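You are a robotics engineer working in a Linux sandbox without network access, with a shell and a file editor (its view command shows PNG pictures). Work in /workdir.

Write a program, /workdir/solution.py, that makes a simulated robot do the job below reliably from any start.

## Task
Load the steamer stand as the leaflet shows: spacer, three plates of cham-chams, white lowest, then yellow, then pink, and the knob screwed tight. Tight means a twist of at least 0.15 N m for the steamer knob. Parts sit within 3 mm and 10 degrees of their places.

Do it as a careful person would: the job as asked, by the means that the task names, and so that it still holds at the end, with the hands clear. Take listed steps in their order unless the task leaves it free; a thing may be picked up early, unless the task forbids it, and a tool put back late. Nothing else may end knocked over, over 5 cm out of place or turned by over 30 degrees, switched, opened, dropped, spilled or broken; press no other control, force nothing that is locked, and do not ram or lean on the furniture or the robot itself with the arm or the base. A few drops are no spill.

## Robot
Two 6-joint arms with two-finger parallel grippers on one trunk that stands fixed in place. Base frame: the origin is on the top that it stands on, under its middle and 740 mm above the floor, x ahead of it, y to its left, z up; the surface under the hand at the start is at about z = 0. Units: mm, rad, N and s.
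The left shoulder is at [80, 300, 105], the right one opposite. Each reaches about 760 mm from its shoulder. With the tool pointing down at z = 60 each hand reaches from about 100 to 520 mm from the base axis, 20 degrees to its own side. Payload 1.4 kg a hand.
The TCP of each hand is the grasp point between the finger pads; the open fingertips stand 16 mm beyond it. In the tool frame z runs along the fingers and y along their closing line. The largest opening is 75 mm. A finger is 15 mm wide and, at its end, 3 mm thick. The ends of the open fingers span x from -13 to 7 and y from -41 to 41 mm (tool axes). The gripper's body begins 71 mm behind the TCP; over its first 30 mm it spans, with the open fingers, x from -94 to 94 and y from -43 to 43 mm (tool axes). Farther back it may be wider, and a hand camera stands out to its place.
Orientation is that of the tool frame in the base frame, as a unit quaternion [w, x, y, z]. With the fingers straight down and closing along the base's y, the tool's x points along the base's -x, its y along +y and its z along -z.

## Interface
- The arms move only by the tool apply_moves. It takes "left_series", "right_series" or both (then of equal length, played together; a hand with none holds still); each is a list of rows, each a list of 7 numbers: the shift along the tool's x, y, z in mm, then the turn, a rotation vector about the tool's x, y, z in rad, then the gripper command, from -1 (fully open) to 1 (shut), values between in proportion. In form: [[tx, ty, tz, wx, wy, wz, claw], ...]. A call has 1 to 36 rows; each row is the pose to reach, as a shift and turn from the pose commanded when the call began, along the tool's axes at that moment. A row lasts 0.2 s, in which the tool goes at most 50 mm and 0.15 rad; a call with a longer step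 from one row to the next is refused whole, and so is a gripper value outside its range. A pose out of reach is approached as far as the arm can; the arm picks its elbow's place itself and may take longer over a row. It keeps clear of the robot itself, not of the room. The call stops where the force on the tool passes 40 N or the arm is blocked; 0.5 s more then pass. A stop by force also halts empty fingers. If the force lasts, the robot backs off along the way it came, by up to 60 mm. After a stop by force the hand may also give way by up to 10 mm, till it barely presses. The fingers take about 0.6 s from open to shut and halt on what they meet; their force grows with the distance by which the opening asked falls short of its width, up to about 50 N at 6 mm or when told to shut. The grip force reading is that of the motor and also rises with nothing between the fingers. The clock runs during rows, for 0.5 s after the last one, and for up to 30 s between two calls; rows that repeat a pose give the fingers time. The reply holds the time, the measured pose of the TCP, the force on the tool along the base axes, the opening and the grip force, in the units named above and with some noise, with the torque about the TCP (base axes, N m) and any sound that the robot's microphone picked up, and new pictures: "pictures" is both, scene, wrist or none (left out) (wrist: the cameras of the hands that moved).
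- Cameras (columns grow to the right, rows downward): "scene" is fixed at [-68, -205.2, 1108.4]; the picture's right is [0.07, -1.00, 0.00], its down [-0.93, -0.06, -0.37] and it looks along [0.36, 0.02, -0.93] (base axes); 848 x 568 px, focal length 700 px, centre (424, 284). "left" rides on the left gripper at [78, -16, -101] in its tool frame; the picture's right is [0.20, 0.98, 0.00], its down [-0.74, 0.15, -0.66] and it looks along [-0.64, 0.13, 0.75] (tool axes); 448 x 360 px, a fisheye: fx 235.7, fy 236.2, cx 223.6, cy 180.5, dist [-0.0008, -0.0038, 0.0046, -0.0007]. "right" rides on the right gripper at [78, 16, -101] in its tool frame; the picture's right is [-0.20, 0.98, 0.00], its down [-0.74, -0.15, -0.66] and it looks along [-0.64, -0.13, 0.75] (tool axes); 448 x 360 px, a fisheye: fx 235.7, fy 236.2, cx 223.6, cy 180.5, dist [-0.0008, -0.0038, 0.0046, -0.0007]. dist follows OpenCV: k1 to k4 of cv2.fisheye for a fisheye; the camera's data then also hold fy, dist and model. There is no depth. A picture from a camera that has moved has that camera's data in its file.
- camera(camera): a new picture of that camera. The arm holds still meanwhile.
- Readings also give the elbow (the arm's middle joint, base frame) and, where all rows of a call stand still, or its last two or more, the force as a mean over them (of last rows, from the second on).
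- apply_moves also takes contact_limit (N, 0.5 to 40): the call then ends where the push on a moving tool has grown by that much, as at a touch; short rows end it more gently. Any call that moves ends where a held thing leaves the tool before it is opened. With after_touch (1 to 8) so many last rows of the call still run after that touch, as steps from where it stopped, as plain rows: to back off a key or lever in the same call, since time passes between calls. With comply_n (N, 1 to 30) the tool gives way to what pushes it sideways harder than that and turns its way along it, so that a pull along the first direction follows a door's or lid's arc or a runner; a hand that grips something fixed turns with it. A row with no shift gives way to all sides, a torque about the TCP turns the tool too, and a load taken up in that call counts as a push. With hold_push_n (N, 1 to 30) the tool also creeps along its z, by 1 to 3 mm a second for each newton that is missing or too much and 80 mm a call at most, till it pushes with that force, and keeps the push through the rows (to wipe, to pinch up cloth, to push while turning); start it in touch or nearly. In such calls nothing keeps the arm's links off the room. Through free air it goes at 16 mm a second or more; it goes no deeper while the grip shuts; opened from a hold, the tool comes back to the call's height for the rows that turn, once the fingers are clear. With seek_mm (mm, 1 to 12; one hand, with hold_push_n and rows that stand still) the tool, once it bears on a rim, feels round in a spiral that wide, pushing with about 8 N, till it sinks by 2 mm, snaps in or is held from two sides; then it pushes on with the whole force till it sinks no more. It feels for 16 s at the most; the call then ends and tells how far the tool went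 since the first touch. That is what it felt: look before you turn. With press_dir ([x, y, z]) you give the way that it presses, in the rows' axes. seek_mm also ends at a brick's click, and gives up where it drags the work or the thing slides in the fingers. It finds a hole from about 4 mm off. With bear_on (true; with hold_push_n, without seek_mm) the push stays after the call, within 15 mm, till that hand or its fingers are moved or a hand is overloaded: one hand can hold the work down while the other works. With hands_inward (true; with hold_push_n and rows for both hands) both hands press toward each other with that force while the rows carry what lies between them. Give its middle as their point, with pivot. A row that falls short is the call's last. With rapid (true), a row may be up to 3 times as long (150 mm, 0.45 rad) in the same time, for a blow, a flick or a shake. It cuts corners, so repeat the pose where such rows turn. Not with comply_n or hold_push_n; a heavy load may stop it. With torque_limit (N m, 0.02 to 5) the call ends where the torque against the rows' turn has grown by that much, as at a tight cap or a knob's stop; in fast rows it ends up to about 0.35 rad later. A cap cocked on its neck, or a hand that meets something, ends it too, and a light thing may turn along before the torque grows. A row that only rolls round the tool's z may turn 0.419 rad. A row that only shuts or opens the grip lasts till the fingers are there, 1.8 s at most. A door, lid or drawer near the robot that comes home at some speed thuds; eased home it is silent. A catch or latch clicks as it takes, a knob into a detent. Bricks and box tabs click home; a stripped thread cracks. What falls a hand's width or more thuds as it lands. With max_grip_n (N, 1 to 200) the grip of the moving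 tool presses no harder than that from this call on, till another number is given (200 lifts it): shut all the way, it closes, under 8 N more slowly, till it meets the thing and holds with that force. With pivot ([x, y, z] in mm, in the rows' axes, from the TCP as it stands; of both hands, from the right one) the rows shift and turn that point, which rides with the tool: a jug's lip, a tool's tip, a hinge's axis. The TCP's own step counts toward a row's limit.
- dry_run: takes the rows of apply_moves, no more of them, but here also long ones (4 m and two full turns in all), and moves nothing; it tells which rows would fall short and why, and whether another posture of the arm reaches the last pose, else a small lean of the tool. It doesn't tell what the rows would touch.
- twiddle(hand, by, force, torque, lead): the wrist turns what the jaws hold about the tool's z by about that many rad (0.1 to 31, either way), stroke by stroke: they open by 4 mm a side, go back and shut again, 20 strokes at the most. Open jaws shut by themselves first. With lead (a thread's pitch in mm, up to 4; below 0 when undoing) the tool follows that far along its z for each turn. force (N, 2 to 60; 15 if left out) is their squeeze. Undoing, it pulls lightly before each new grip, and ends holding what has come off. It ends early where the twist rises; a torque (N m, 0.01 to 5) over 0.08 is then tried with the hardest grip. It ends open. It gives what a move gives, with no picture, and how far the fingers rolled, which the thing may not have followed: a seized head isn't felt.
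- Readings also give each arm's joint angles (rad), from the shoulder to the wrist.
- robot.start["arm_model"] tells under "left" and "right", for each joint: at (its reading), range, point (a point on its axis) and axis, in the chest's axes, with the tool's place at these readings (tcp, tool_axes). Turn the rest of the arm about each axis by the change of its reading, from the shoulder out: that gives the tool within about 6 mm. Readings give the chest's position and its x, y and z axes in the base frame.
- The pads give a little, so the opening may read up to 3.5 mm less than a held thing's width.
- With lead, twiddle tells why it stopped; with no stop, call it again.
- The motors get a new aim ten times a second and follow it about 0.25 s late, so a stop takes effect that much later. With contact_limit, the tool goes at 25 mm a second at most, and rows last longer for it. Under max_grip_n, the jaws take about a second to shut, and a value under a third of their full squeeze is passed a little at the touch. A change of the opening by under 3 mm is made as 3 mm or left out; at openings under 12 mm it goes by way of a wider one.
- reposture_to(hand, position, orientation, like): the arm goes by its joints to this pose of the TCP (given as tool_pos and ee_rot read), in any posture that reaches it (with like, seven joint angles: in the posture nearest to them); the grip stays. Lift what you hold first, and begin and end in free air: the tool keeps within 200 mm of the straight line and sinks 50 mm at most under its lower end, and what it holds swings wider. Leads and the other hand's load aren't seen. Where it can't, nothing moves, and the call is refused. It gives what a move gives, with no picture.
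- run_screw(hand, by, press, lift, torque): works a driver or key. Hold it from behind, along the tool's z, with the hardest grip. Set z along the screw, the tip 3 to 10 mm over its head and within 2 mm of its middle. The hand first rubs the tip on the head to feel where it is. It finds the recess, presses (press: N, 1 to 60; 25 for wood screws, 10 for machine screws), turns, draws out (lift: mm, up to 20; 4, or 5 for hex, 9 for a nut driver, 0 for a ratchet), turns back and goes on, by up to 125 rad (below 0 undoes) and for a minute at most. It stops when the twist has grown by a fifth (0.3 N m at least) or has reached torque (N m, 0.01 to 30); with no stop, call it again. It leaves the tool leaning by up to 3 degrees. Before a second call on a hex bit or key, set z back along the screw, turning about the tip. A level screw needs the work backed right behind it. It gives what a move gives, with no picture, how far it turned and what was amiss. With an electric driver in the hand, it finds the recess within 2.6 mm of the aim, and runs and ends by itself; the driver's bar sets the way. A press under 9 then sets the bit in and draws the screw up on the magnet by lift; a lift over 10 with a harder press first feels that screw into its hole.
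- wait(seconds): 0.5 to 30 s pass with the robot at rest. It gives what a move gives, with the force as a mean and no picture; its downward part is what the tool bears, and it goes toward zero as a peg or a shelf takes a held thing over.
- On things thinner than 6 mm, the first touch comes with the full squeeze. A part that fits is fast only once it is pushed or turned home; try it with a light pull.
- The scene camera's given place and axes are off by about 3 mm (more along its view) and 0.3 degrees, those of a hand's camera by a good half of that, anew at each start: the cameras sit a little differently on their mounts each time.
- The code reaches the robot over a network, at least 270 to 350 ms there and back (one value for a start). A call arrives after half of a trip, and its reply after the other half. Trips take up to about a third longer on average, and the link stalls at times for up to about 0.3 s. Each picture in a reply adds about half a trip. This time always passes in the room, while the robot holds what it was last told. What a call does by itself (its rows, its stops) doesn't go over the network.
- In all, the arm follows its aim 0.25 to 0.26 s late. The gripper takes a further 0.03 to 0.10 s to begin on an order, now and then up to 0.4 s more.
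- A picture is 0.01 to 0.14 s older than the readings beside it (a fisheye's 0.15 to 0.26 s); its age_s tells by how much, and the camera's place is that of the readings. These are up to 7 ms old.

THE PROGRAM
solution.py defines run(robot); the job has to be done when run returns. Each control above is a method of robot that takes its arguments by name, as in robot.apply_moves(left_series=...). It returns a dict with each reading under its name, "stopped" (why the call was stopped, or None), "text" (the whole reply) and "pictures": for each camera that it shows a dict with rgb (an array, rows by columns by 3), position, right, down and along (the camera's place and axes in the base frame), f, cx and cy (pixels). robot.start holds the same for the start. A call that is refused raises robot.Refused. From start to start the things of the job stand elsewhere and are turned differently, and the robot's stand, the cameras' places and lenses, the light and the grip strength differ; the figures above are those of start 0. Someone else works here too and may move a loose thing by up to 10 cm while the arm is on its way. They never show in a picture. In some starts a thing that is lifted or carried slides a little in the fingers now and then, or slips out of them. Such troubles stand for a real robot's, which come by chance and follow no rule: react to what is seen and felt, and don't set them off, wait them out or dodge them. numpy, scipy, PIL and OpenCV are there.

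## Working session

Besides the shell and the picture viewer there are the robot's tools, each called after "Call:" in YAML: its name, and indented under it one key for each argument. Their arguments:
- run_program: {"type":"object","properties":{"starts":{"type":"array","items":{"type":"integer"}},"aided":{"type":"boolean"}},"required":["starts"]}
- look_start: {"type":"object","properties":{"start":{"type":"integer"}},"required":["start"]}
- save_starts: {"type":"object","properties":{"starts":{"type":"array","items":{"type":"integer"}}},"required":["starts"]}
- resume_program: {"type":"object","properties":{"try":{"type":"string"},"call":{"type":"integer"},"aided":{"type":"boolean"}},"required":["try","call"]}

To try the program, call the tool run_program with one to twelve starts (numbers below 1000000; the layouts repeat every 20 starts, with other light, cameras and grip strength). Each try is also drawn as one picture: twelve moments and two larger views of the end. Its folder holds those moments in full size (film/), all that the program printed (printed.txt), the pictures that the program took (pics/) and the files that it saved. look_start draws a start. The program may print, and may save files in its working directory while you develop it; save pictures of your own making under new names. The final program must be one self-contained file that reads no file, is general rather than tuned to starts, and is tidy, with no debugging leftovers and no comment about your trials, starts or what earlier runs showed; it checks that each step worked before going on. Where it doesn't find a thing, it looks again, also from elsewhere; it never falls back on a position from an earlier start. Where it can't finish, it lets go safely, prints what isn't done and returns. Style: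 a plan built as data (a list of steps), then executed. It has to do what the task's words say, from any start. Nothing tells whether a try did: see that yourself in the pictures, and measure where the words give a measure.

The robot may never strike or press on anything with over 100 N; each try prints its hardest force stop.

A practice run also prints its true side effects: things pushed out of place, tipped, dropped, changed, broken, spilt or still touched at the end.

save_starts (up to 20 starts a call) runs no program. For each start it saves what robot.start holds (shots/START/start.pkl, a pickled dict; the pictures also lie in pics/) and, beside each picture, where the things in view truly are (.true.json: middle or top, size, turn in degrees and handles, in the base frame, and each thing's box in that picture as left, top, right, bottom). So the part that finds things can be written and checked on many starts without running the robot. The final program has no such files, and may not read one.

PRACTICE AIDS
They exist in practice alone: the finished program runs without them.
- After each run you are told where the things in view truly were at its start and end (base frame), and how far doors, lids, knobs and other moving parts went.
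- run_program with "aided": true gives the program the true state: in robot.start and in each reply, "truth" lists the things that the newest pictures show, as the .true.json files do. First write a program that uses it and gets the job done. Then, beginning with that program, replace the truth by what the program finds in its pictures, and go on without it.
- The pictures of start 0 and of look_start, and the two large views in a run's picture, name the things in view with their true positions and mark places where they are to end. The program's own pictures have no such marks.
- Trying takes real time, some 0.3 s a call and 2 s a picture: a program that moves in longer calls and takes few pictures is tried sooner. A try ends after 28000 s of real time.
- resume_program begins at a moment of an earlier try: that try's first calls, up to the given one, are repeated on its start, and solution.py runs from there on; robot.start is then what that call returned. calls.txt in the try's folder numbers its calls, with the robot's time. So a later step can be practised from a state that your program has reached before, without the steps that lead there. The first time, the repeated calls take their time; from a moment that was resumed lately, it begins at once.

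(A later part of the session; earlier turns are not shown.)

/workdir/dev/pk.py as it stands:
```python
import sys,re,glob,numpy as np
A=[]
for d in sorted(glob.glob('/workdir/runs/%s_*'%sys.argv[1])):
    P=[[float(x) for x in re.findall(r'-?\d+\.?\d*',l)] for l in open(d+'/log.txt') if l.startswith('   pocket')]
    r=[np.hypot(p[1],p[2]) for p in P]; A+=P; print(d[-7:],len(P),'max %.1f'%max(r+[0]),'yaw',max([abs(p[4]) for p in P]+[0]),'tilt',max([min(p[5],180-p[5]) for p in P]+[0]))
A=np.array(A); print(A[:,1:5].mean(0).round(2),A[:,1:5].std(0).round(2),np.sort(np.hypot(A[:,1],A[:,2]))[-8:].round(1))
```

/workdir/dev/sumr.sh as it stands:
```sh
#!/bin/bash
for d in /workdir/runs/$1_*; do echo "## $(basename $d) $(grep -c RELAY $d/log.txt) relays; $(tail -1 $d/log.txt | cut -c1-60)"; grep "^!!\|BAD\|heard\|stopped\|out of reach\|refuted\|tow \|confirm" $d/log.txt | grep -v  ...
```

Call:
run_program:
  starts: [80,81,82,87,88,92,96,99]
  aided: true

```text
start 80: the program ran to its end; ended at 1757 s after 710 calls; force stops 0; side effects: none; picture: runs/041_start80/film.png
truly, at the start (base frame, mm): steamer stand middle [359.0, -126.0, 84.0], turned 109.0 degrees; spacer sleeve middle [114.0, -124.0, 12.0], turned -128.0 degrees; steamer plate middle [178.0, 81.0, 20.0], turned -114.0 degrees; white cham-cham middle [430.0, -227.0, 10.0], turned -18.0 degrees; white cham-cham middle [471.0, -519.0, 12.0], turned -85.0 degrees; white cham-cham middle [387.0, -356.0, 22.0], turned -42.0 degrees; white cham-cham middle [265.0, -413.0, 22.0], turned 170.0 degrees; steamer plate middle [247.0, 295.0, 20.0], turned -93.0 degrees; yellow cham-cham middle [258.0, -559.0, 10.0], turned 130.0 degrees; yellow cham-cham middle [225.0, -256.0, 12.0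], turned 163.0 degrees; yellow cham-cham middle [208.0, -396.0, 10.0], turned -74.0 degrees; yellow cham-cham middle [199.0, -187.0, 10.0], turned 54.0 degrees; steamer plate middle [552.0, 55.0, 20.0], turned -84.0 degrees; pink cham-cham middle [287.0, -279.0, 22.0], turned -88.0 degrees; pink cham-cham middle [367.0, -512.0, 16.0], turned -68.0 degrees; pink cham-cham middle [508.0, -376.0, 10.0], turned -75.0 degrees
truly, at the end (base frame, mm): steamer stand middle [361.0, -117.0, 84.0], turned 69.0 degrees; steamer plate middle [361.0, -117.0, 95.0], turned 68.0 degrees; white cham-cham middle [343.0, -159.0, 47.0], turned 69.0 degrees; steamer plate middle [362.0, -117.0, 135.0], turned 158.0 degrees; yellow cham-cham middle [319.0, -100.0, 89.0], turned 159.0 degrees; yellow cham-cham middle [344.0, -159.0, 87.0], turned 69.0 degrees; yellow cham-cham middle [378.0, -73.0, 89.0], turned 68.0 degrees; steamer plate middle [361.0, -117.0, 55.0], turned -111.0 degrees; pink cham-cham middle [379.0, -73.0, 129.0], turned 68.0 degrees; pink cham-cham middle [319.0, -100.0, 128.0], turned 159.0 degrees; pink cham-cham middle [345.0, -158.0, 128.0], turned 68.0 degrees; pink cham-cham middle [405.0, -133.0, 128.0], turned -22.0 degrees; steamer knob middle [361.0, -117.0, 171.0], turned -41.0 degrees; dough board middle [363.0, -380.0, 6.0], turned -90.0 degrees
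lay the yellow cham-chams in it: the right hand was held up

start 81: the program ran to its end; ended at 1670 s after 696 calls; force stops 0; side effects: none; picture: runs/041_start81/film.png
truly, at the start (base frame, mm): steamer stand middle [356.0, 259.0, 84.0], turned -91.0 degrees; spacer sleeve middle [145.0, 312.0, 12.0], turned 127.0 degrees; steamer plate middle [208.0, 446.0, 20.0], turned -67.0 degrees; white cham-cham middle [238.0, 241.0, 10.0], turned -85.0 degrees; white cham-cham middle [382.0, 163.0, 10.0], turned -168.0 degrees; white cham-cham middle [181.0, 198.0, 10.0], turned -115.0 degrees; white cham-cham middle [497.0, 52.0, 15.0], turned 155.0 degrees; steamer plate middle [318.0, 695.0, 20.0], turned 71.0 degrees; yellow cham-cham middle [166.0, 104.0, 10.0], turned -2.0 degrees; yellow cham-cham middle [506.0, -40.0, 10.0], turned 137.0 degrees; yellow cham-cham middle [208.0, -120.0, 10.0], turned -88.0 degrees; yellow cham-cham middle [259.0, 23.0, 22.0], turned 12.0 degrees; steamer plate middle [553.0, 455.0, 20.0], turned -41.0 degrees; pink cham-cham middle [188.0, 45.0, 10.0], turned 149.0 degrees; pink cham-cham middle [410.0, -55.0, 22.0], turned -48.0 degrees; pink cham-cham middle [414.0, 22.0, 22.0], turned -89.0 degrees
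truly, at the end (base frame, mm): steamer stand middle [358.0, 269.0, 84.0], turned -153.0 degrees; steamer plate middle [358.0, 269.0, 135.0], turned 117.0 degrees; white cham-cham middle [317.0, 249.0, 50.0], turned -153.0 degrees; white cham-cham middle [379.0, 229.0, 48.0], turned 117.0 degrees; steamer plate middle [358.0, 269.0, 95.0], turned -63.0 degrees; yellow cham-cham middle [379.0, 227.0, 88.0], turned -63.0 degrees; yellow cham-cham middle [318.0, 248.0, 89.0], turned -154.0 degrees; steamer plate middle [358.0, 269.0, 55.0], turned -153.0 degrees; pink cham-cham middle [380.0, 228.0, 128.0], turned 117.0 degrees; pink cham-cham middle [318.0, 249.0, 129.0], turned -154.0 degrees; pink cham-cham middle [336.0, 311.0, 128.0], turned -64.0 degrees; pink cham-cham middle [399.0, 291.0, 128.0], turned -153.0 degrees; steamer knob middle [358.0, 269.0, 171.0], turned 103.0 degrees; tin cover middle [403.0, -275.0, 18.0], turned -90.0 degrees; garnish tin middle [373.0, -520.0, 30.0], turned -90.0 degrees

start 82: the program ran to its end; ended at 695 s after 244 calls; force stops 0; side effects: none; picture: runs/041_start82/film.png
truly, at the start (base frame, mm): steamer stand middle [343.0, 70.0, 84.0], turned -91.0 degrees; spacer sleeve middle [238.0, 18.0, 12.0], turned 56.0 degrees; steamer plate middle [338.0, 289.0, 20.0], turned -13.0 degrees; white cham-cham middle [498.0, -177.0, 10.0], turned 104.0 degrees; white cham-cham middle [145.0, -31.0, 10.0], turned 27.0 degrees; white cham-cham middle [206.0, -100.0, 10.0], turned 76.0 degrees; white cham-cham middle [294.0, -27.0, 10.0], turned -176.0 degrees; steamer plate middle [418.0, 510.0, 20.0], turned -156.0 degrees; yellow cham-cham middle [506.0, -270.0, 10.0], turned -170.0 degrees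; yellow cham-cham middle [289.0, -231.0, 22.0], turned 16.0 degrees; yellow cham-cham middle [169.0, 144.0, 10.0], turned 18.0 degrees; yellow cham-cham middle [346.0, -82.0, 22.0], turned 49.0 degrees; steamer plate middle [577.0, 246.0, 20.0], turned -81.0 degrees; pink cham-cham middle [442.0, -210.0, 22.0], turned -106.0 degrees; pink cham-cham middle [211.0, -296.0, 10.0], turned 17.0 degrees; pink cham-cham middle [380.0, -205.0, 22.0], turned -151.0 degrees
truly, at the end (base frame, mm): steamer stand middle [343.0, 70.0, 84.0], turned -91.0 degrees; spacer sleeve middle [343.0, 70.0, 23.0], turned 89.0 degrees; steamer plate middle [338.0, 289.0, 20.0], turned -13.0 degrees; white cham-cham middle [498.0, -177.0, 10.0], turned 104.0 degrees; white cham-cham middle [145.0, -31.0, 10.0], turned 27.0 degrees; white cham-cham middle [206.0, -100.0, 10.0], turned 76.0 degrees; white cham-cham middle [294.0, -27.0, 10.0], turned -176.0 degrees; steamer plate middle [418.0, 510.0, 20.0], turned -156.0 degrees; yellow cham-cham middle [506.0, -270.0, 10.0], turned -170.0 degrees; yellow cham-cham middle [289.0, -231.0, 22.0], turned 16.0 degrees; yellow cham-cham middle [169.0, 144.0, 10.0], turned 18.0 degrees; yellow cham-cham middle [346.0, -82.0, 22.0], turned 49.0 degrees; steamer plate middle [577.0, 246.0, 20.0], turned -81.0 degrees; pink cham-cham middle [442.0, -210.0, 22.0], turned -106.0 degrees; pink cham-cham middle [211.0, -296.0, 10.0], turned 17.0 degrees; pink cham-cham middle [380.0, -205.0, 22.0], turned -151.0 degrees
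put the spacer on the stand: the right hand was held up
STUCK cannot find the spacer

start 87: the program ran to its end; ended at 1806 s after 798 calls; force stops 0; side effects: none; picture: runs/041_start87/film.png
truly, at the start (base frame, mm): steamer stand middle [423.0, -16.0, 84.0], turned 177.0 degrees; spacer sleeve middle [308.0, -104.0, 12.0], turned -92.0 degrees; steamer plate middle [199.0, 148.0, 20.0], turned -2.0 degrees; white cham-cham middle [351.0, -167.0, 22.0], turned -115.0 degrees; white cham-cham middle [515.0, -254.0, 10.0], turned -93.0 degrees; white cham-cham middle [268.0, -415.0, 12.0], turned -20.0 degrees; white cham-cham middle [455.0, -396.0, 22.0], turned -103.0 degrees; steamer plate middle [446.0, 416.0, 20.0], turned -126.0 degrees; yellow cham-cham middle [420.0, -200.0, 22.0], turned -34.0 degrees; yellow cham-cham middle [229.0, -201.0, 10.0], turned 102.0 degrees; yellow cham-cham middle [157.0, -42.0, 10.0], turned -22.0 degrees; yellow cham-cham middle [288.0, 18.0, 10.0], turned 114.0 degrees; steamer plate middle [509.0, 177.0, 20.0], turned -14.0 degrees; pink cham-cham middle [216.0, -400.0, 10.0], turned 42.0 degrees; pink cham-cham middle [259.0, -126.0, 10.0], turned 96.0 degrees; pink cham-cham middle [229.0, -325.0, 10.0], turned -89.0 degrees
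truly, at the end (base frame, mm): steamer stand middle [424.0, -13.0, 84.0], turned 170.0 degrees; steamer plate middle [424.0, -13.0, 55.0], turned -10.0 degrees; white cham-cham middle [416.0, -60.0, 48.0], turned 82.0 degrees; white cham-cham middle [379.0, -5.0, 50.0], turned -10.0 degrees; steamer plate middle [424.0, -12.0, 95.0], turned 170.0 degrees; yellow cham-cham middle [416.0, -59.0, 88.0], turned -100.0 degrees; yellow cham-cham middle [380.0, -5.0, 89.0], turned 169.0 degrees; steamer plate middle [424.0, -12.0, 135.0], turned -10.0 degrees; pink cham-cham middle [417.0, -59.0, 128.0], turned 80.0 degrees; pink cham-cham middle [381.0, -5.0, 129.0], turned 171.0 degrees; pink cham-cham middle [432.0, 34.0, 128.0], turned -100.0 degrees; pink cham-cham middle [470.0, -18.0, 128.0], turned 171.0 degrees; steamer knob middle [424.0, -13.0, 171.0], turned 131.0 degrees; dough board middle [364.0, -280.0, 6.0], turned -90.0 degrees; pot lid middle [208.0, -565.0, 10.0], turned 90.0 degrees

start 88: the program ran to its end; ended at 1752 s after 750 calls; force stops 0; side effects: none; picture: runs/041_start88/film.png
truly, at the start (base frame, mm): steamer stand middle [359.0, 75.0, 84.0], turned -81.0 degrees; spacer sleeve middle [191.0, 132.0, 12.0], turned -96.0 degrees; steamer plate middle [239.0, 287.0, 20.0], turned 33.0 degrees; white cham-cham middle [482.0, 99.0, 10.0], turned 113.0 degrees; white cham-cham middle [385.0, -119.0, 22.0], turned -66.0 degrees; white cham-cham middle [331.0, -50.0, 12.0], turned -175.0 degrees; steamer plate middle [407.0, 499.0, 20.0], turned 3.0 degrees; yellow cham-cham middle [142.0, 1.0, 10.0], turned -24.0 degrees; yellow cham-cham middle [234.0, -148.0, 22.0], turned -21.0 degrees; yellow cham-cham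 middle [302.0, -294.0, 22.0], turned 178.0 degrees; yellow cham-cham middle [385.0, -44.0, 10.0], turned 86.0 degrees; steamer plate middle [610.0, 232.0, 20.0], turned -90.0 degrees; pink cham-cham middle [247.0, -343.0, 10.0], turned 5.0 degrees; pink cham-cham middle [459.0, -319.0, 10.0], turned 54.0 degrees; pink cham-cham middle [423.0, 244.0, 10.0], turned 61.0 degrees; pink cham-cham middle [243.0, 70.0, 10.0], turned 82.0 degrees
truly, at the end (base frame, mm): steamer stand middle [368.0, 78.0, 84.0], turned 81.0 degrees; steamer plate middle [369.0, 78.0, 55.0], turned 171.0 degrees; white cham-cham middle [362.0, 33.0, 47.0], turned -100.0 degrees; white cham-cham middle [323.0, 85.0, 48.0], turned 171.0 degrees; steamer plate middle [369.0, 78.0, 95.0], turned 171.0 degrees; yellow cham-cham middle [358.0, 34.0, 87.0], turned -99.0 degrees; yellow cham-cham middle [330.0, 81.0, 88.0], turned 171.0 degrees; steamer plate middle [369.0, 79.0, 135.0], turned 80.0 degrees; pink cham-cham middle [421.0, 67.0, 128.0], turned 171.0 degrees; pink cham-cham middle [373.0, 125.0, 129.0], turned -100.0 degrees; pink cham-cham middle [364.0, 29.0, 128.0], turned -100.0 degrees; pink cham-cham middle [317.0, 91.0, 128.0], turned 171.0 degrees; steamer knob middle [368.0, 78.0, 171.0], turned 62.0 degrees; dough board middle [319.0, -182.0, 6.0], turned -95.0 degrees; pot lid middle [208.0, -465.0, 10.0], turned 90.0 degrees; tin cover middle [403.0, -475.0, 18.0], turned -90.0 degrees

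start 92: the program ran to its end; ended at 1744 s after 735 calls; force stops 0; side effects: none; picture: runs/041_start92/film.png
truly, at the start (base frame, mm): steamer stand middle [358.0, 237.0, 84.0], turned -117.0 degrees; spacer sleeve middle [537.0, 298.0, 12.0], turned -63.0 degrees; steamer plate middle [163.0, 488.0, 20.0], turned -180.0 degrees; white cham-cham middle [363.0, 101.0, 22.0], turned 80.0 degrees; white cham-cham middle [294.0, -129.0, 10.0], turned -53.0 degrees; white cham-cham middle [299.0, 22.0, 22.0], turned 124.0 degrees; white cham-cham middle [210.0, -111.0, 10.0], turned -32.0 degrees; steamer plate middle [390.0, 704.0, 20.0], turned -1.0 degrees; yellow cham-cham middle [184.0, -16.0, 10.0], turned 150.0 degrees; yellow cham-cham middle [230.0, 82.0, 12.0], turned 71.0 degrees; yellow cham-cham middle [206.0, 147.0, 10.0], turned 28.0 degrees; yellow cham-cham middle [445.0, 92.0, 22.0], turned -19.0 degrees; steamer plate middle [444.0, 445.0, 20.0], turned 94.0 degrees; pink cham-cham middle [159.0, 229.0, 10.0], turned -34.0 degrees; pink cham-cham middle [405.0, -132.0, 10.0], turned 30.0 degrees; pink cham-cham middle [508.0, 83.0, 10.0], turned -58.0 degrees
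truly, at the end (base frame, mm): steamer stand middle [358.0, 248.0, 84.0], turned -148.0 degrees; steamer plate middle [358.0, 248.0, 135.0], turned 122.0 degrees; white cham-cham middle [318.0, 223.0, 50.0], turned 32.0 degrees; white cham-cham middle [383.0, 209.0, 48.0], turned 123.0 degrees; steamer plate middle [358.0, 248.0, 95.0], turned -58.0 degrees; yellow cham-cham middle [318.0, 223.0, 89.0], turned 32.0 degrees; yellow cham-cham middle [382.0, 210.0, 88.0], turned -58.0 degrees; steamer plate middle [358.0, 248.0, 55.0], turned 32.0 degrees; pink cham-cham middle [397.0, 272.0, 128.0], turned -148.0 degrees; pink cham-cham middle [318.0, 225.0, 129.0], turned 32.0 degrees; pink cham-cham middle [383.0, 207.0, 128.0], turned -58.0 degrees; pink cham-cham middle [333.0, 287.0, 128.0], turned -58.0 degrees; steamer knob middle [358.0, 248.0, 171.0], turned 24.0 degrees; pot lid middle [208.0, -265.0, 10.0], turned 90.0 degrees; tin cover middle [403.0, -275.0, 18.0], turned -90.0 degrees; garnish tin middle [373.0, -520.0, 30.0], turned -90.0 degrees
A pink cham-cham seems to lie a little off its place and cannot be taken out again.

start 96: the program ran to its end; ended at 1832 s after 775 calls; force stops 0; side effects: none; picture: runs/041_start96/film.png
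truly, at the start (base frame, mm): steamer stand middle [383.0, 380.0, 84.0], turned -90.0 degrees; spacer sleeve middle [130.0, 242.0, 12.0], turned 97.0 degrees; steamer plate middle [129.0, 471.0, 20.0], turned 106.0 degrees; white cham-cham middle [173.0, 328.0, 10.0], turned -34.0 degrees; white cham-cham middle [233.0, -27.0, 10.0], turned -86.0 degrees; white cham-cham middle [184.0, 73.0, 10.0], turned 150.0 degrees; white cham-cham middle [500.0, 149.0, 12.0], turned 50.0 degrees; steamer plate middle [359.0, 824.0, 20.0], turned -163.0 degrees; yellow cham-cham middle [508.0, 221.0, 10.0], turned 61.0 degrees; yellow cham-cham middle [512.0, 317.0, 10.0], turned 72.0 degrees; yellow cham-cham middle [419.0, 110.0, 22.0], turned 112.0 degrees; yellow cham-cham middle [435.0, 275.0, 10.0], turned 114.0 degrees; steamer plate middle [541.0, 584.0, 20.0], turned -133.0 degrees; pink cham-cham middle [362.0, 164.0, 22.0], turned 91.0 degrees; pink cham-cham middle [188.0, 159.0, 10.0], turned 42.0 degrees; pink cham-cham middle [383.0, 273.0, 10.0], turned -90.0 degrees
truly, at the end (base frame, mm): steamer stand middle [382.0, 381.0, 84.0], turned -99.0 degrees; steamer plate middle [382.0, 381.0, 55.0], turned -9.0 degrees; white cham-cham middle [374.0, 336.0, 50.0], turned 81.0 degrees; white cham-cham middle [336.0, 389.0, 48.0], turned 169.0 degrees; steamer plate middle [381.0, 381.0, 135.0], turned 171.0 degrees; yellow cham-cham middle [335.0, 390.0, 88.0], turned 171.0 degrees; yellow cham-cham middle [373.0, 335.0, 89.0], turned 80.0 degrees; steamer plate middle [381.0, 381.0, 95.0], turned 170.0 degrees; pink cham-cham middle [427.0, 374.0, 128.0], turned 170.0 degrees; pink cham-cham middle [335.0, 390.0, 128.0], turned 171.0 degrees; pink cham-cham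 middle [389.0, 427.0, 128.0], turned -99.0 degrees; pink cham-cham middle [373.0, 337.0, 129.0], turned 81.0 degrees; steamer knob middle [382.0, 381.0, 171.0], turned 99.0 degrees; garnish tin middle [373.0, -420.0, 30.0], turned -90.0 degrees; tin cover middle [403.0, -175.0, 18.0], turned -90.0 degrees; dough board middle [363.0, 120.0, 6.0], turned -90.0 degrees
lay the white cham-chams in it: the white cham-cham is not where it was
lay the yellow cham-chams in it: the left hand was held up
lay the yellow cham-chams in it: the left arm was held up on its way

start 99: the program ran to its end; ended at 2060 s after 869 calls; force stops 0; side effects: none; picture: runs/041_start99/film.png
truly, at the start (base frame, mm): steamer stand middle [390.0, 380.0, 84.0], turned -85.0 degrees; spacer sleeve middle [156.0, 203.0, 12.0], turned 165.0 degrees; steamer plate middle [133.0, 482.0, 20.0], turned -173.0 degrees; white cham-cham middle [496.0, 103.0, 11.0], turned -70.0 degrees; white cham-cham middle [197.0, 84.0, 10.0], turned -179.0 degrees; white cham-cham middle [368.0, -33.0, 10.0], turned -88.0 degrees; white cham-cham middle [199.0, 283.0, 10.0], turned -172.0 degrees; steamer plate middle [524.0, 828.0, 20.0], turned -72.0 degrees; yellow cham-cham middle [325.0, 36.0, 22.0], turned -51.0 degrees; yellow cham-cham middle [287.0, 237.0, 22.0], turned 64.0 degrees; yellow cham-cham middle [142.0, 334.0, 10.0], turned -72.0 degrees; yellow cham-cham middle [500.0, 210.0, 12.0], turned -94.0 degrees; steamer plate middle [591.0, 503.0, 20.0], turned -65.0 degrees; pink cham-cham middle [426.0, 97.0, 22.0], turned 105.0 degrees; pink cham-cham middle [223.0, 181.0, 10.0], turned 75.0 degrees; pink cham-cham middle [264.0, 398.0, 10.0], turned 17.0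 degrees
truly, at the end (base frame, mm): steamer stand middle [391.0, 385.0, 84.0], turned -162.0 degrees; steamer plate middle [391.0, 384.0, 55.0], turned 18.0 degrees; white cham-cham middle [404.0, 341.0, 48.0], turned -73.0 degrees; white cham-cham middle [348.0, 371.0, 50.0], turned 18.0 degrees; steamer plate middle [391.0, 385.0, 135.0], turned -163.0 degrees; yellow cham-cham middle [406.0, 342.0, 88.0], turned -72.0 degrees; yellow cham-cham middle [347.0, 370.0, 90.0], turned 18.0 degrees; steamer plate middle [391.0, 385.0, 95.0], turned -163.0 degrees; pink cham-cham middle [377.0, 429.0, 128.0], turned 107.0 degrees; pink cham-cham middle [347.0, 371.0, 129.0], turned 18.0 degrees; pink cham-cham middle [435.0, 399.0, 128.0], turned 17.0 degrees; pink cham-cham middle [404.0, 341.0, 128.0], turned -73.0 degrees; steamer knob middle [391.0, 385.0, 171.0], turned -74.0 degrees; pot lid middle [208.0, -250.0, 10.0], turned 90.0 degrees; garnish tin middle [373.0, -420.0, 30.0], turned -90.0 degrees; tin cover middle [403.0, -175.0, 18.0], turned -90.0 degrees
put the spacer on the stand: a pose is out of the left arm's reach
lay the yellow cham-chams in it: the left hand was held up
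lay the yellow cham-chams in it: the hand cannot get down to the yellow cham-cham
lay the yellow cham-chams in it: the left hand was held up
lay the yellow cham-chams in it: the left hand was held up
lay the yellow cham-chams in it: the left hand was held up
```

```bash
cd /workdir/dev; ./sumr.sh 041 | grep -v confirm | head -70; python3 pk.py 041
```

```text
## 041_start80 3 relays; == end [710 v139 t1756] cpu 56
   [316] stopped in row 6 (right hand): the held thing left the tool; the commanded pose is now the measured one
!! [317 v72 t784] lay the yellow cham-chams in it: the right hand was held up
## 041_start81 5 relays; == end [696 v128 t1669] cpu 53
## 041_start82 0 relays; !! [244 v77 t694] STUCK cannot find the spacer
   [73] heard: thud stopped in row 5 (right hand): the held thing left the tool; the commanded pose is now the measured one
!! [74 v27 t216] put the spacer on the stand: the right hand was held up
   [98] the left forearm leant on something, up to 20 N stops so far: 1 stopped in row 16 (left hand): the arm was blocked (forearm on something outside); the commanded p
   [100] the left forearm leant on something, up to 30 N stops so far: 2 stopped in row 6 (left hand): the arm was blocked (forearm on something outside); the commanded p
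   [102] the left forearm leant on something, up to 41 N hardest press of base, trunk or arm so far: 36 N stops so far: 3 stopped in row 7 (left hand): the arm was blocke
   [128] the left forearm leant on something, up to 41 N hardest press of base, trunk or arm so far: 40 N stops so far: 4 stopped in row 23 (left hand): the arm was block
   [130] the left forearm leant on something, up to 48 N hardest press of base, trunk or arm so far: 46 N stops so far: 5 stopped in row 14 (left hand): the arm was block
   [132] the left forearm leant on something, up to 37 N hardest press of base, trunk or arm so far: 46 N stops so far: 6 stopped in row 10 (left hand): the arm was block
   [176] the left forearm leant on something, up to 26 N hardest press of base, trunk or arm so far: 46 N stops so far: 7 stopped in row 13 (left hand): the arm was block
   [178] the left forearm leant on something, up to 24 N hardest press of base, trunk or arm so far: 46 N stops so far: 8 stopped in row 9 (left hand): the arm was blocke
   [180] the left forearm leant on something, up to 39 N hardest press of base, trunk or arm so far: 46 N stops so far: 9 stopped in row 7 (left hand): the arm was blocke
   [182] the left forearm leant on something, up to 13 N hardest press of base, trunk or arm so far: 46 N stops so far: 10 stopped in row 4 (left hand): the arm was block
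   [184] the left forearm leant on something, up to 15 N hardest press of base, trunk or arm so far: 46 N stops so far: 11 stopped in row 12 (left hand): the arm was bloc
   [186] the left forearm leant on something, up to 40 N hardest press of base, trunk or arm so far: 46 N stops so far: 12 stopped in row 10 (left hand): the arm was bloc
   [188] the left forearm leant on something, up to 11 N hardest press of base, trunk or arm so far: 46 N stops so far: 13 stopped in row 4 (left hand): the arm was block
   [225] the left forearm leant on something, up to 20 N hardest press of base, trunk or arm so far: 46 N stops so far: 14 stopped in row 7 (left hand): the arm was block
   [227] the left forearm leant on something, up to 45 N hardest press of base, trunk or arm so far: 46 N stops so far: 15 stopped in row 8 (left hand): the arm was block
   [229] the left forearm leant on something, up to 46 N hardest press of base, trunk or arm so far: 46 N stops so far: 16 stopped in row 9 (left hand): the arm was block
   [231] the left forearm leant on something, up to 46 N hardest press of base, trunk or arm so far: 46 N stops so far: 17 stopped in row 9 (left hand): the arm was block
   [233] the left forearm leant on something, up to 37 N hardest press of base, trunk or arm so far: 46 N stops so far: 18 stopped in row 8 (left hand): the arm was block
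   [235] the left forearm leant on something, up to 42 N hardest press of base, trunk or arm so far: 46 N stops so far: 19 stopped in row 9 (left hand): the arm was block
   [237] the left forearm leant on something, up to 41 N hardest press of base, trunk or arm so far: 46 N stops so far: 20 stopped in row 7 (left hand): the arm was block
   [239] the left forearm leant on something, up to 43 N hardest press of base, trunk or arm so far: 46 N stops so far: 21 stopped in row 13 (left hand): the arm was bloc
   [241] the left forearm leant on something, up to 46 N hardest press of base, trunk or arm so far: 46 N stops so far: 22 stopped in row 8 (left hand): the arm was block
   [243] the left forearm leant on something, up to 46 N hardest press of base, trunk or arm so far: 46 N stops so far: 23 stopped in row 8 (left hand): the arm was block
!! [244 v77 t694] STUCK cannot find the spacer
## 041_start87 5 relays; == end [798 v143 t1805] cpu 59
## 041_start88 5 relays; == end [750 v136 t1752] cpu 59
## 041_start92 5 relays; == end [735 v136 t1744] cpu 58
!! [550 v107 t1214] A pink cham-cham seems to lie a little off its place and cannot be taken out again.
## 041_start96 7 relays; == end [775 v151 t1831] cpu 60
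!! [202 v51 t505] lay the white cham-chams in it: the white cham-cham is not where it was
   [388] stopped in row 6 (left hand): the held thing left the tool; the commanded pose is now the measured one
!! [389 v83 t887] lay the yellow cham-chams in it: the left hand was held up
   [414] stopped in row 6 (left hand): the held thing left the tool; the commanded pose is now the measured one
!! [415 v90 t947] lay the yellow cham-chams in it: the left arm was held up on its way
## 041_start99 12 relays; == end [869 v161 t2060] cpu 69
   [68] left hand out of reach, approached as far as the arm can: row 29 (row 29: the arm would meet the robot's body; short by 5.0 mm and 0.035 rad)
!! [69 v24 t211] put the spacer on the stand: a pose is out of the left arm's reach
   [284] stopped in row 6 (left hand): the held thing left the tool; the commanded pose is now the measured one
!! [285 v60 t681] lay the yellow cham-chams in it: the left hand was held up
   [445] left hand out of reach, approached as far as the arm can: row 2 (row 2: the arm would meet the robot's body; short by 4.0 mm and 0.0 rad)
   [447] left hand out of reach, approached as far as the arm can: row 1 (row 1: the arm would meet the robot's body; short by 8.0 mm and 0.017 rad)
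   [449] left hand out of reach, approached as far as the arm can: row 1 (row 1: the arm would meet the robot's body; short by 8.0 mm and 0.017 rad)
   [451] left hand out of reach, approached as far as the arm can: row 1 (row 1: the arm would meet the robot's body; short by 11.0 mm and 0.017 rad)
   [453] left hand out of reach, approached as far as the arm can: row 1 (row 1: the arm would meet the robot's body; short by 11.0 mm and 0.017 rad)
   [455] left hand out of reach, approached as far as the arm can: row 1 (row 1: the arm would meet the robot's body; short by 12.0 mm and 0.017 rad)
!! [456 v90 t1054] lay the yellow cham-chams in it: the hand cannot get down to the yellow cham-cham
   [467] left hand out of reach, approached as far as the arm can: row 4 (row 4: the arm would meet the robot's body; short by 11.0 mm and 0.0 rad)
!! [468 v91 t1072] lay the yellow cham-chams in it: the left hand was held up
   [478] left hand out of reach, approached as far as the arm can: row 4 (row 4: the arm would meet the robot's body; short by 5.0 mm and 0.0 rad)
!! [479 v92 t1088] lay the yellow cham-chams in it: the left hand was held up
   [489] left hand out of reach, approached as far as the arm can: row 3 (row 3: the arm would meet the robot's body; short by 3.0 mm and 0.0 rad)
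!! [490 v93 t1104] lay the yellow cham-chams in it: the left hand was held up
[585 v112 t1302] tow [523. 828.  -0.] [-86. -98.  -0.]
start80 11 max 1.2 yaw 1.0 tilt 1.0
start81 11 max 1.5 yaw 1.0 tilt 1.0
start82 0 max 0.0 yaw 0 tilt 0
start87 12 max 2.3 yaw 2.0 tilt 1.0
start88 12 max 1.7 yaw 2.0 tilt 1.0
start92 11 max 1.7 yaw 2.0 tilt 1.0
start96 11 max 2.0 yaw 2.0 tilt 1.0
start99 11 max 1.1 yaw 1.0 tilt 2.0
[ 0.18 -0.02  0.07 -0.05] [0.78 0.7  0.63 0.76] [1.7 1.7 1.7 2.  2.  2.  2.  2.3]
```

```bash
cd /workdir/runs; sed -n '/== 9/,$p' 041_start88/log.txt | cut -c1-170; sed -n '/== 1 /,/\[100\]/p' 041_start82/log.txt | cut -c1-270
```

```text
== 9 [559 v106 t1202] set the knob on the stud
[559 v106 t1202] take left knob at [191.  76.   0.]  h15 t35 b0 -> [359.  75. 150.] h-5 t35 b0 w32 cost 0.1
   down [-0.   0.2  0.5]
   opening 30.0 26.9
[571 v109 t1229] stack [358.9  75.    0.2] y3 TRUE [359.  75. 115.] y-87 t1
   v109 in hand [-0.1 -0.   0.  -0.  -0.8 -0.2] 30.0 est [357.  75. 188.] TRUE [358.  75. 188.] y-59 t0
   height 161.0 yaw 2
== 10 [578 v110 t1243] screw the knob tight
   strokes left tilt 46 [-55.  55.]
[582 v112 t1250] stack [358.9  75.    0.2] y3 TRUE [359.  75. 115.] y-87 t0
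   down [-0.2 -0.1 -0. ]
   v112 knob 160.7 stand [358.9  75.    0.2] y2.8 hand [359.2  74.5 187.5] True TRUE [359.  75. 115.] y-85 t1
   v113 knob 160.4 stand [358.9  75.    0.2] y2.8 hand [359.   75.7 186.1] True TRUE [359.  75. 115.] y-83 t1
   v114 knob 160.1 stand [358.9  75.1   0.2] y2.8 hand [358.3  74.8 185.7] True TRUE [359.  75. 115.] y-82 t1
   v115 knob 159.8 stand [358.9  75.1   0.2] y2.8 hand [358.2  74.9 185.8] True TRUE [359.  75. 115.] y-81 t1
   v116 knob 159.5 stand [358.9  75.1   0.2] y2.8 hand [357.8  74.5 186.4] True TRUE [359.  75. 115.] y-81 t1
   v117 knob 159.2 stand [358.9  75.1   0.2] y2.8 hand [358.2  74.6 184.8] True TRUE [359.  75. 115.] y-81 t1
   v118 knob 158.9 stand [358.9  75.1   0.2] y2.8 hand [358.9  74.3 185.2] True TRUE [359.  75. 115.] y-81 t1
   v119 knob 158.6 stand [358.9  75.1   0.2] y2.8 hand [358.6  74.  185.9] True TRUE [359.  75. 115.] y-81 t1
   v120 knob 158.3 stand [358.9  75.1   0.2] y2.8 hand [358.6  75.2 184.3] True TRUE [359.  75. 115.] y-81 t1
   v121 knob 157.9 stand [358.9  75.1   0.2] y2.8 hand [358.8  74.1 184.1] True TRUE [359.  75. 115.] y-81 t1
   v122 knob 157.6 stand [358.9  75.1   0.2] y2.8 hand [358.   74.6 183.8] True TRUE [359.  75. 115.] y-81 t1
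   v123 knob 157.3 stand [358.9  75.1   0.2] y2.8 hand [356.8  74.8 182.8] True TRUE [359.  75. 115.] y-81 t1
   v124 knob 157.0 stand [358.9  75.1   0.2] y2.8 hand [358.7  74.3 182. ] True TRUE [359.  75. 115.] y-81 t1
   v125 knob 156.7 stand [358.9  75.1   0.2] y2.8 hand [357.7  73.9 183.3] True TRUE [359.  75. 115.] y-81 t1
   v126 knob 156.4 stand [358.9  75.1   0.2] y2.8 hand [358.1  74.8 182.6] True TRUE [359.  75. 115.] y-81 t1
   v127 knob 156.1 stand [358.9  75.1   0.2] y2.8 hand [358.6  74.3 181.2] True TRUE [359.  75. 115.] y-81 t1
   [693] stopped in row 18 (left hand): the torque grew by the amount asked; the commanded pose is now the measured one
   v128 knob 155.8 stand [359.   75.1   0.2] y2.8 hand [358.   75.7 181.9] True TRUE [360.  74. 115.] y-80 t1
   [702] stopped in row 4 (left hand): the torque grew by the amount asked; the commanded pose is now the measured one
   v129 knob 155.8 stand [359.   75.    0.1] y2.8 hand [359.1  75.7 182.6] True TRUE [359.  74. 115.] y-80 t1
   v130 knob 155.5 stand [359.   75.    0.1] y2.8 hand [358.8  74.8 181.6] True TRUE [359.  74. 115.] y-80 t2
   [714] stopped in row 13 (left hand): the torque grew by the amount asked; the commanded pose is now the measured one
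   v131 knob 155.3 stand [359.   75.    0.1] y2.8 hand [358.   75.1 181.8] True TRUE [359.  74. 115.] y-80 t2
   [723] stopped in row 5 (left hand): the torque grew by the amount asked; the commanded pose is now the measured one
   v132 knob 155.2 stand [359.   75.    0.1] y2.8 hand [359.   74.5 182.9] True TRUE [360.  74. 115.] y-80 t2
   [730] stopped in row 17 (left hand): the torque grew by the amount asked; the commanded pose is now the measured one
   v133 knob 155.0 stand [359.   75.    0.1] y2.8 hand [359.   75.3 181.5] True TRUE [359.  75. 115.] y-82 t1
   v134 knob 155.0 stand [363.1  76.5   0. ] y2.8 hand [358.2  74.9 181.9] True TRUE [363.  77. 115.] y-177 t0
   v135 knob 155.0 stand [368.7  79.   -0. ] y-9.6 hand [363.   75.7 181.5] True TRUE [369.  79. 115.] y80 t0
== 11 [748 v136 t1747] take the hands away
== end [750 v136 t1752] cpu 59
== 1 [59 v23 t166] put the spacer on the stand
[59 v23 t166] take right spacer at [238.  17.   0.]  h-49 t40 b0 -> [343.  68. 150.] h-8 t40 b0 w18 cost 2.8
   down [ 0.4 -0.  -0.3]
   opening 18.2 30.5
[70 v26 t205] stack [343.2  68.1  -0.5] y-0 TRUE [343.  70.   0.] y-91 t0
   v26 in hand [0. 0. 0. 0. 0. 0.] 17.5 est [343.  68. 188.] TRUE [347.  70. 172.] y89 t7
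   [73] heard: thud stopped in row 5 (right hand): the held thing left the tool; the commanded pose is now the measured one
!! [74 v27 t216] put the spacer on the stand: the right hand was held up
   [98] the left forearm leant on something, up to 20 N stops so far: 1 stopped in row 16 (left hand): the arm was blocked (forearm on something outside); the commanded pose is now the measured one
   [100] the left forearm leant on something, up to 30 N stops so far: 2 stopped in row 6 (left hand): the arm was blocked (forearm on something outside); the commanded pose is now the measured one
```

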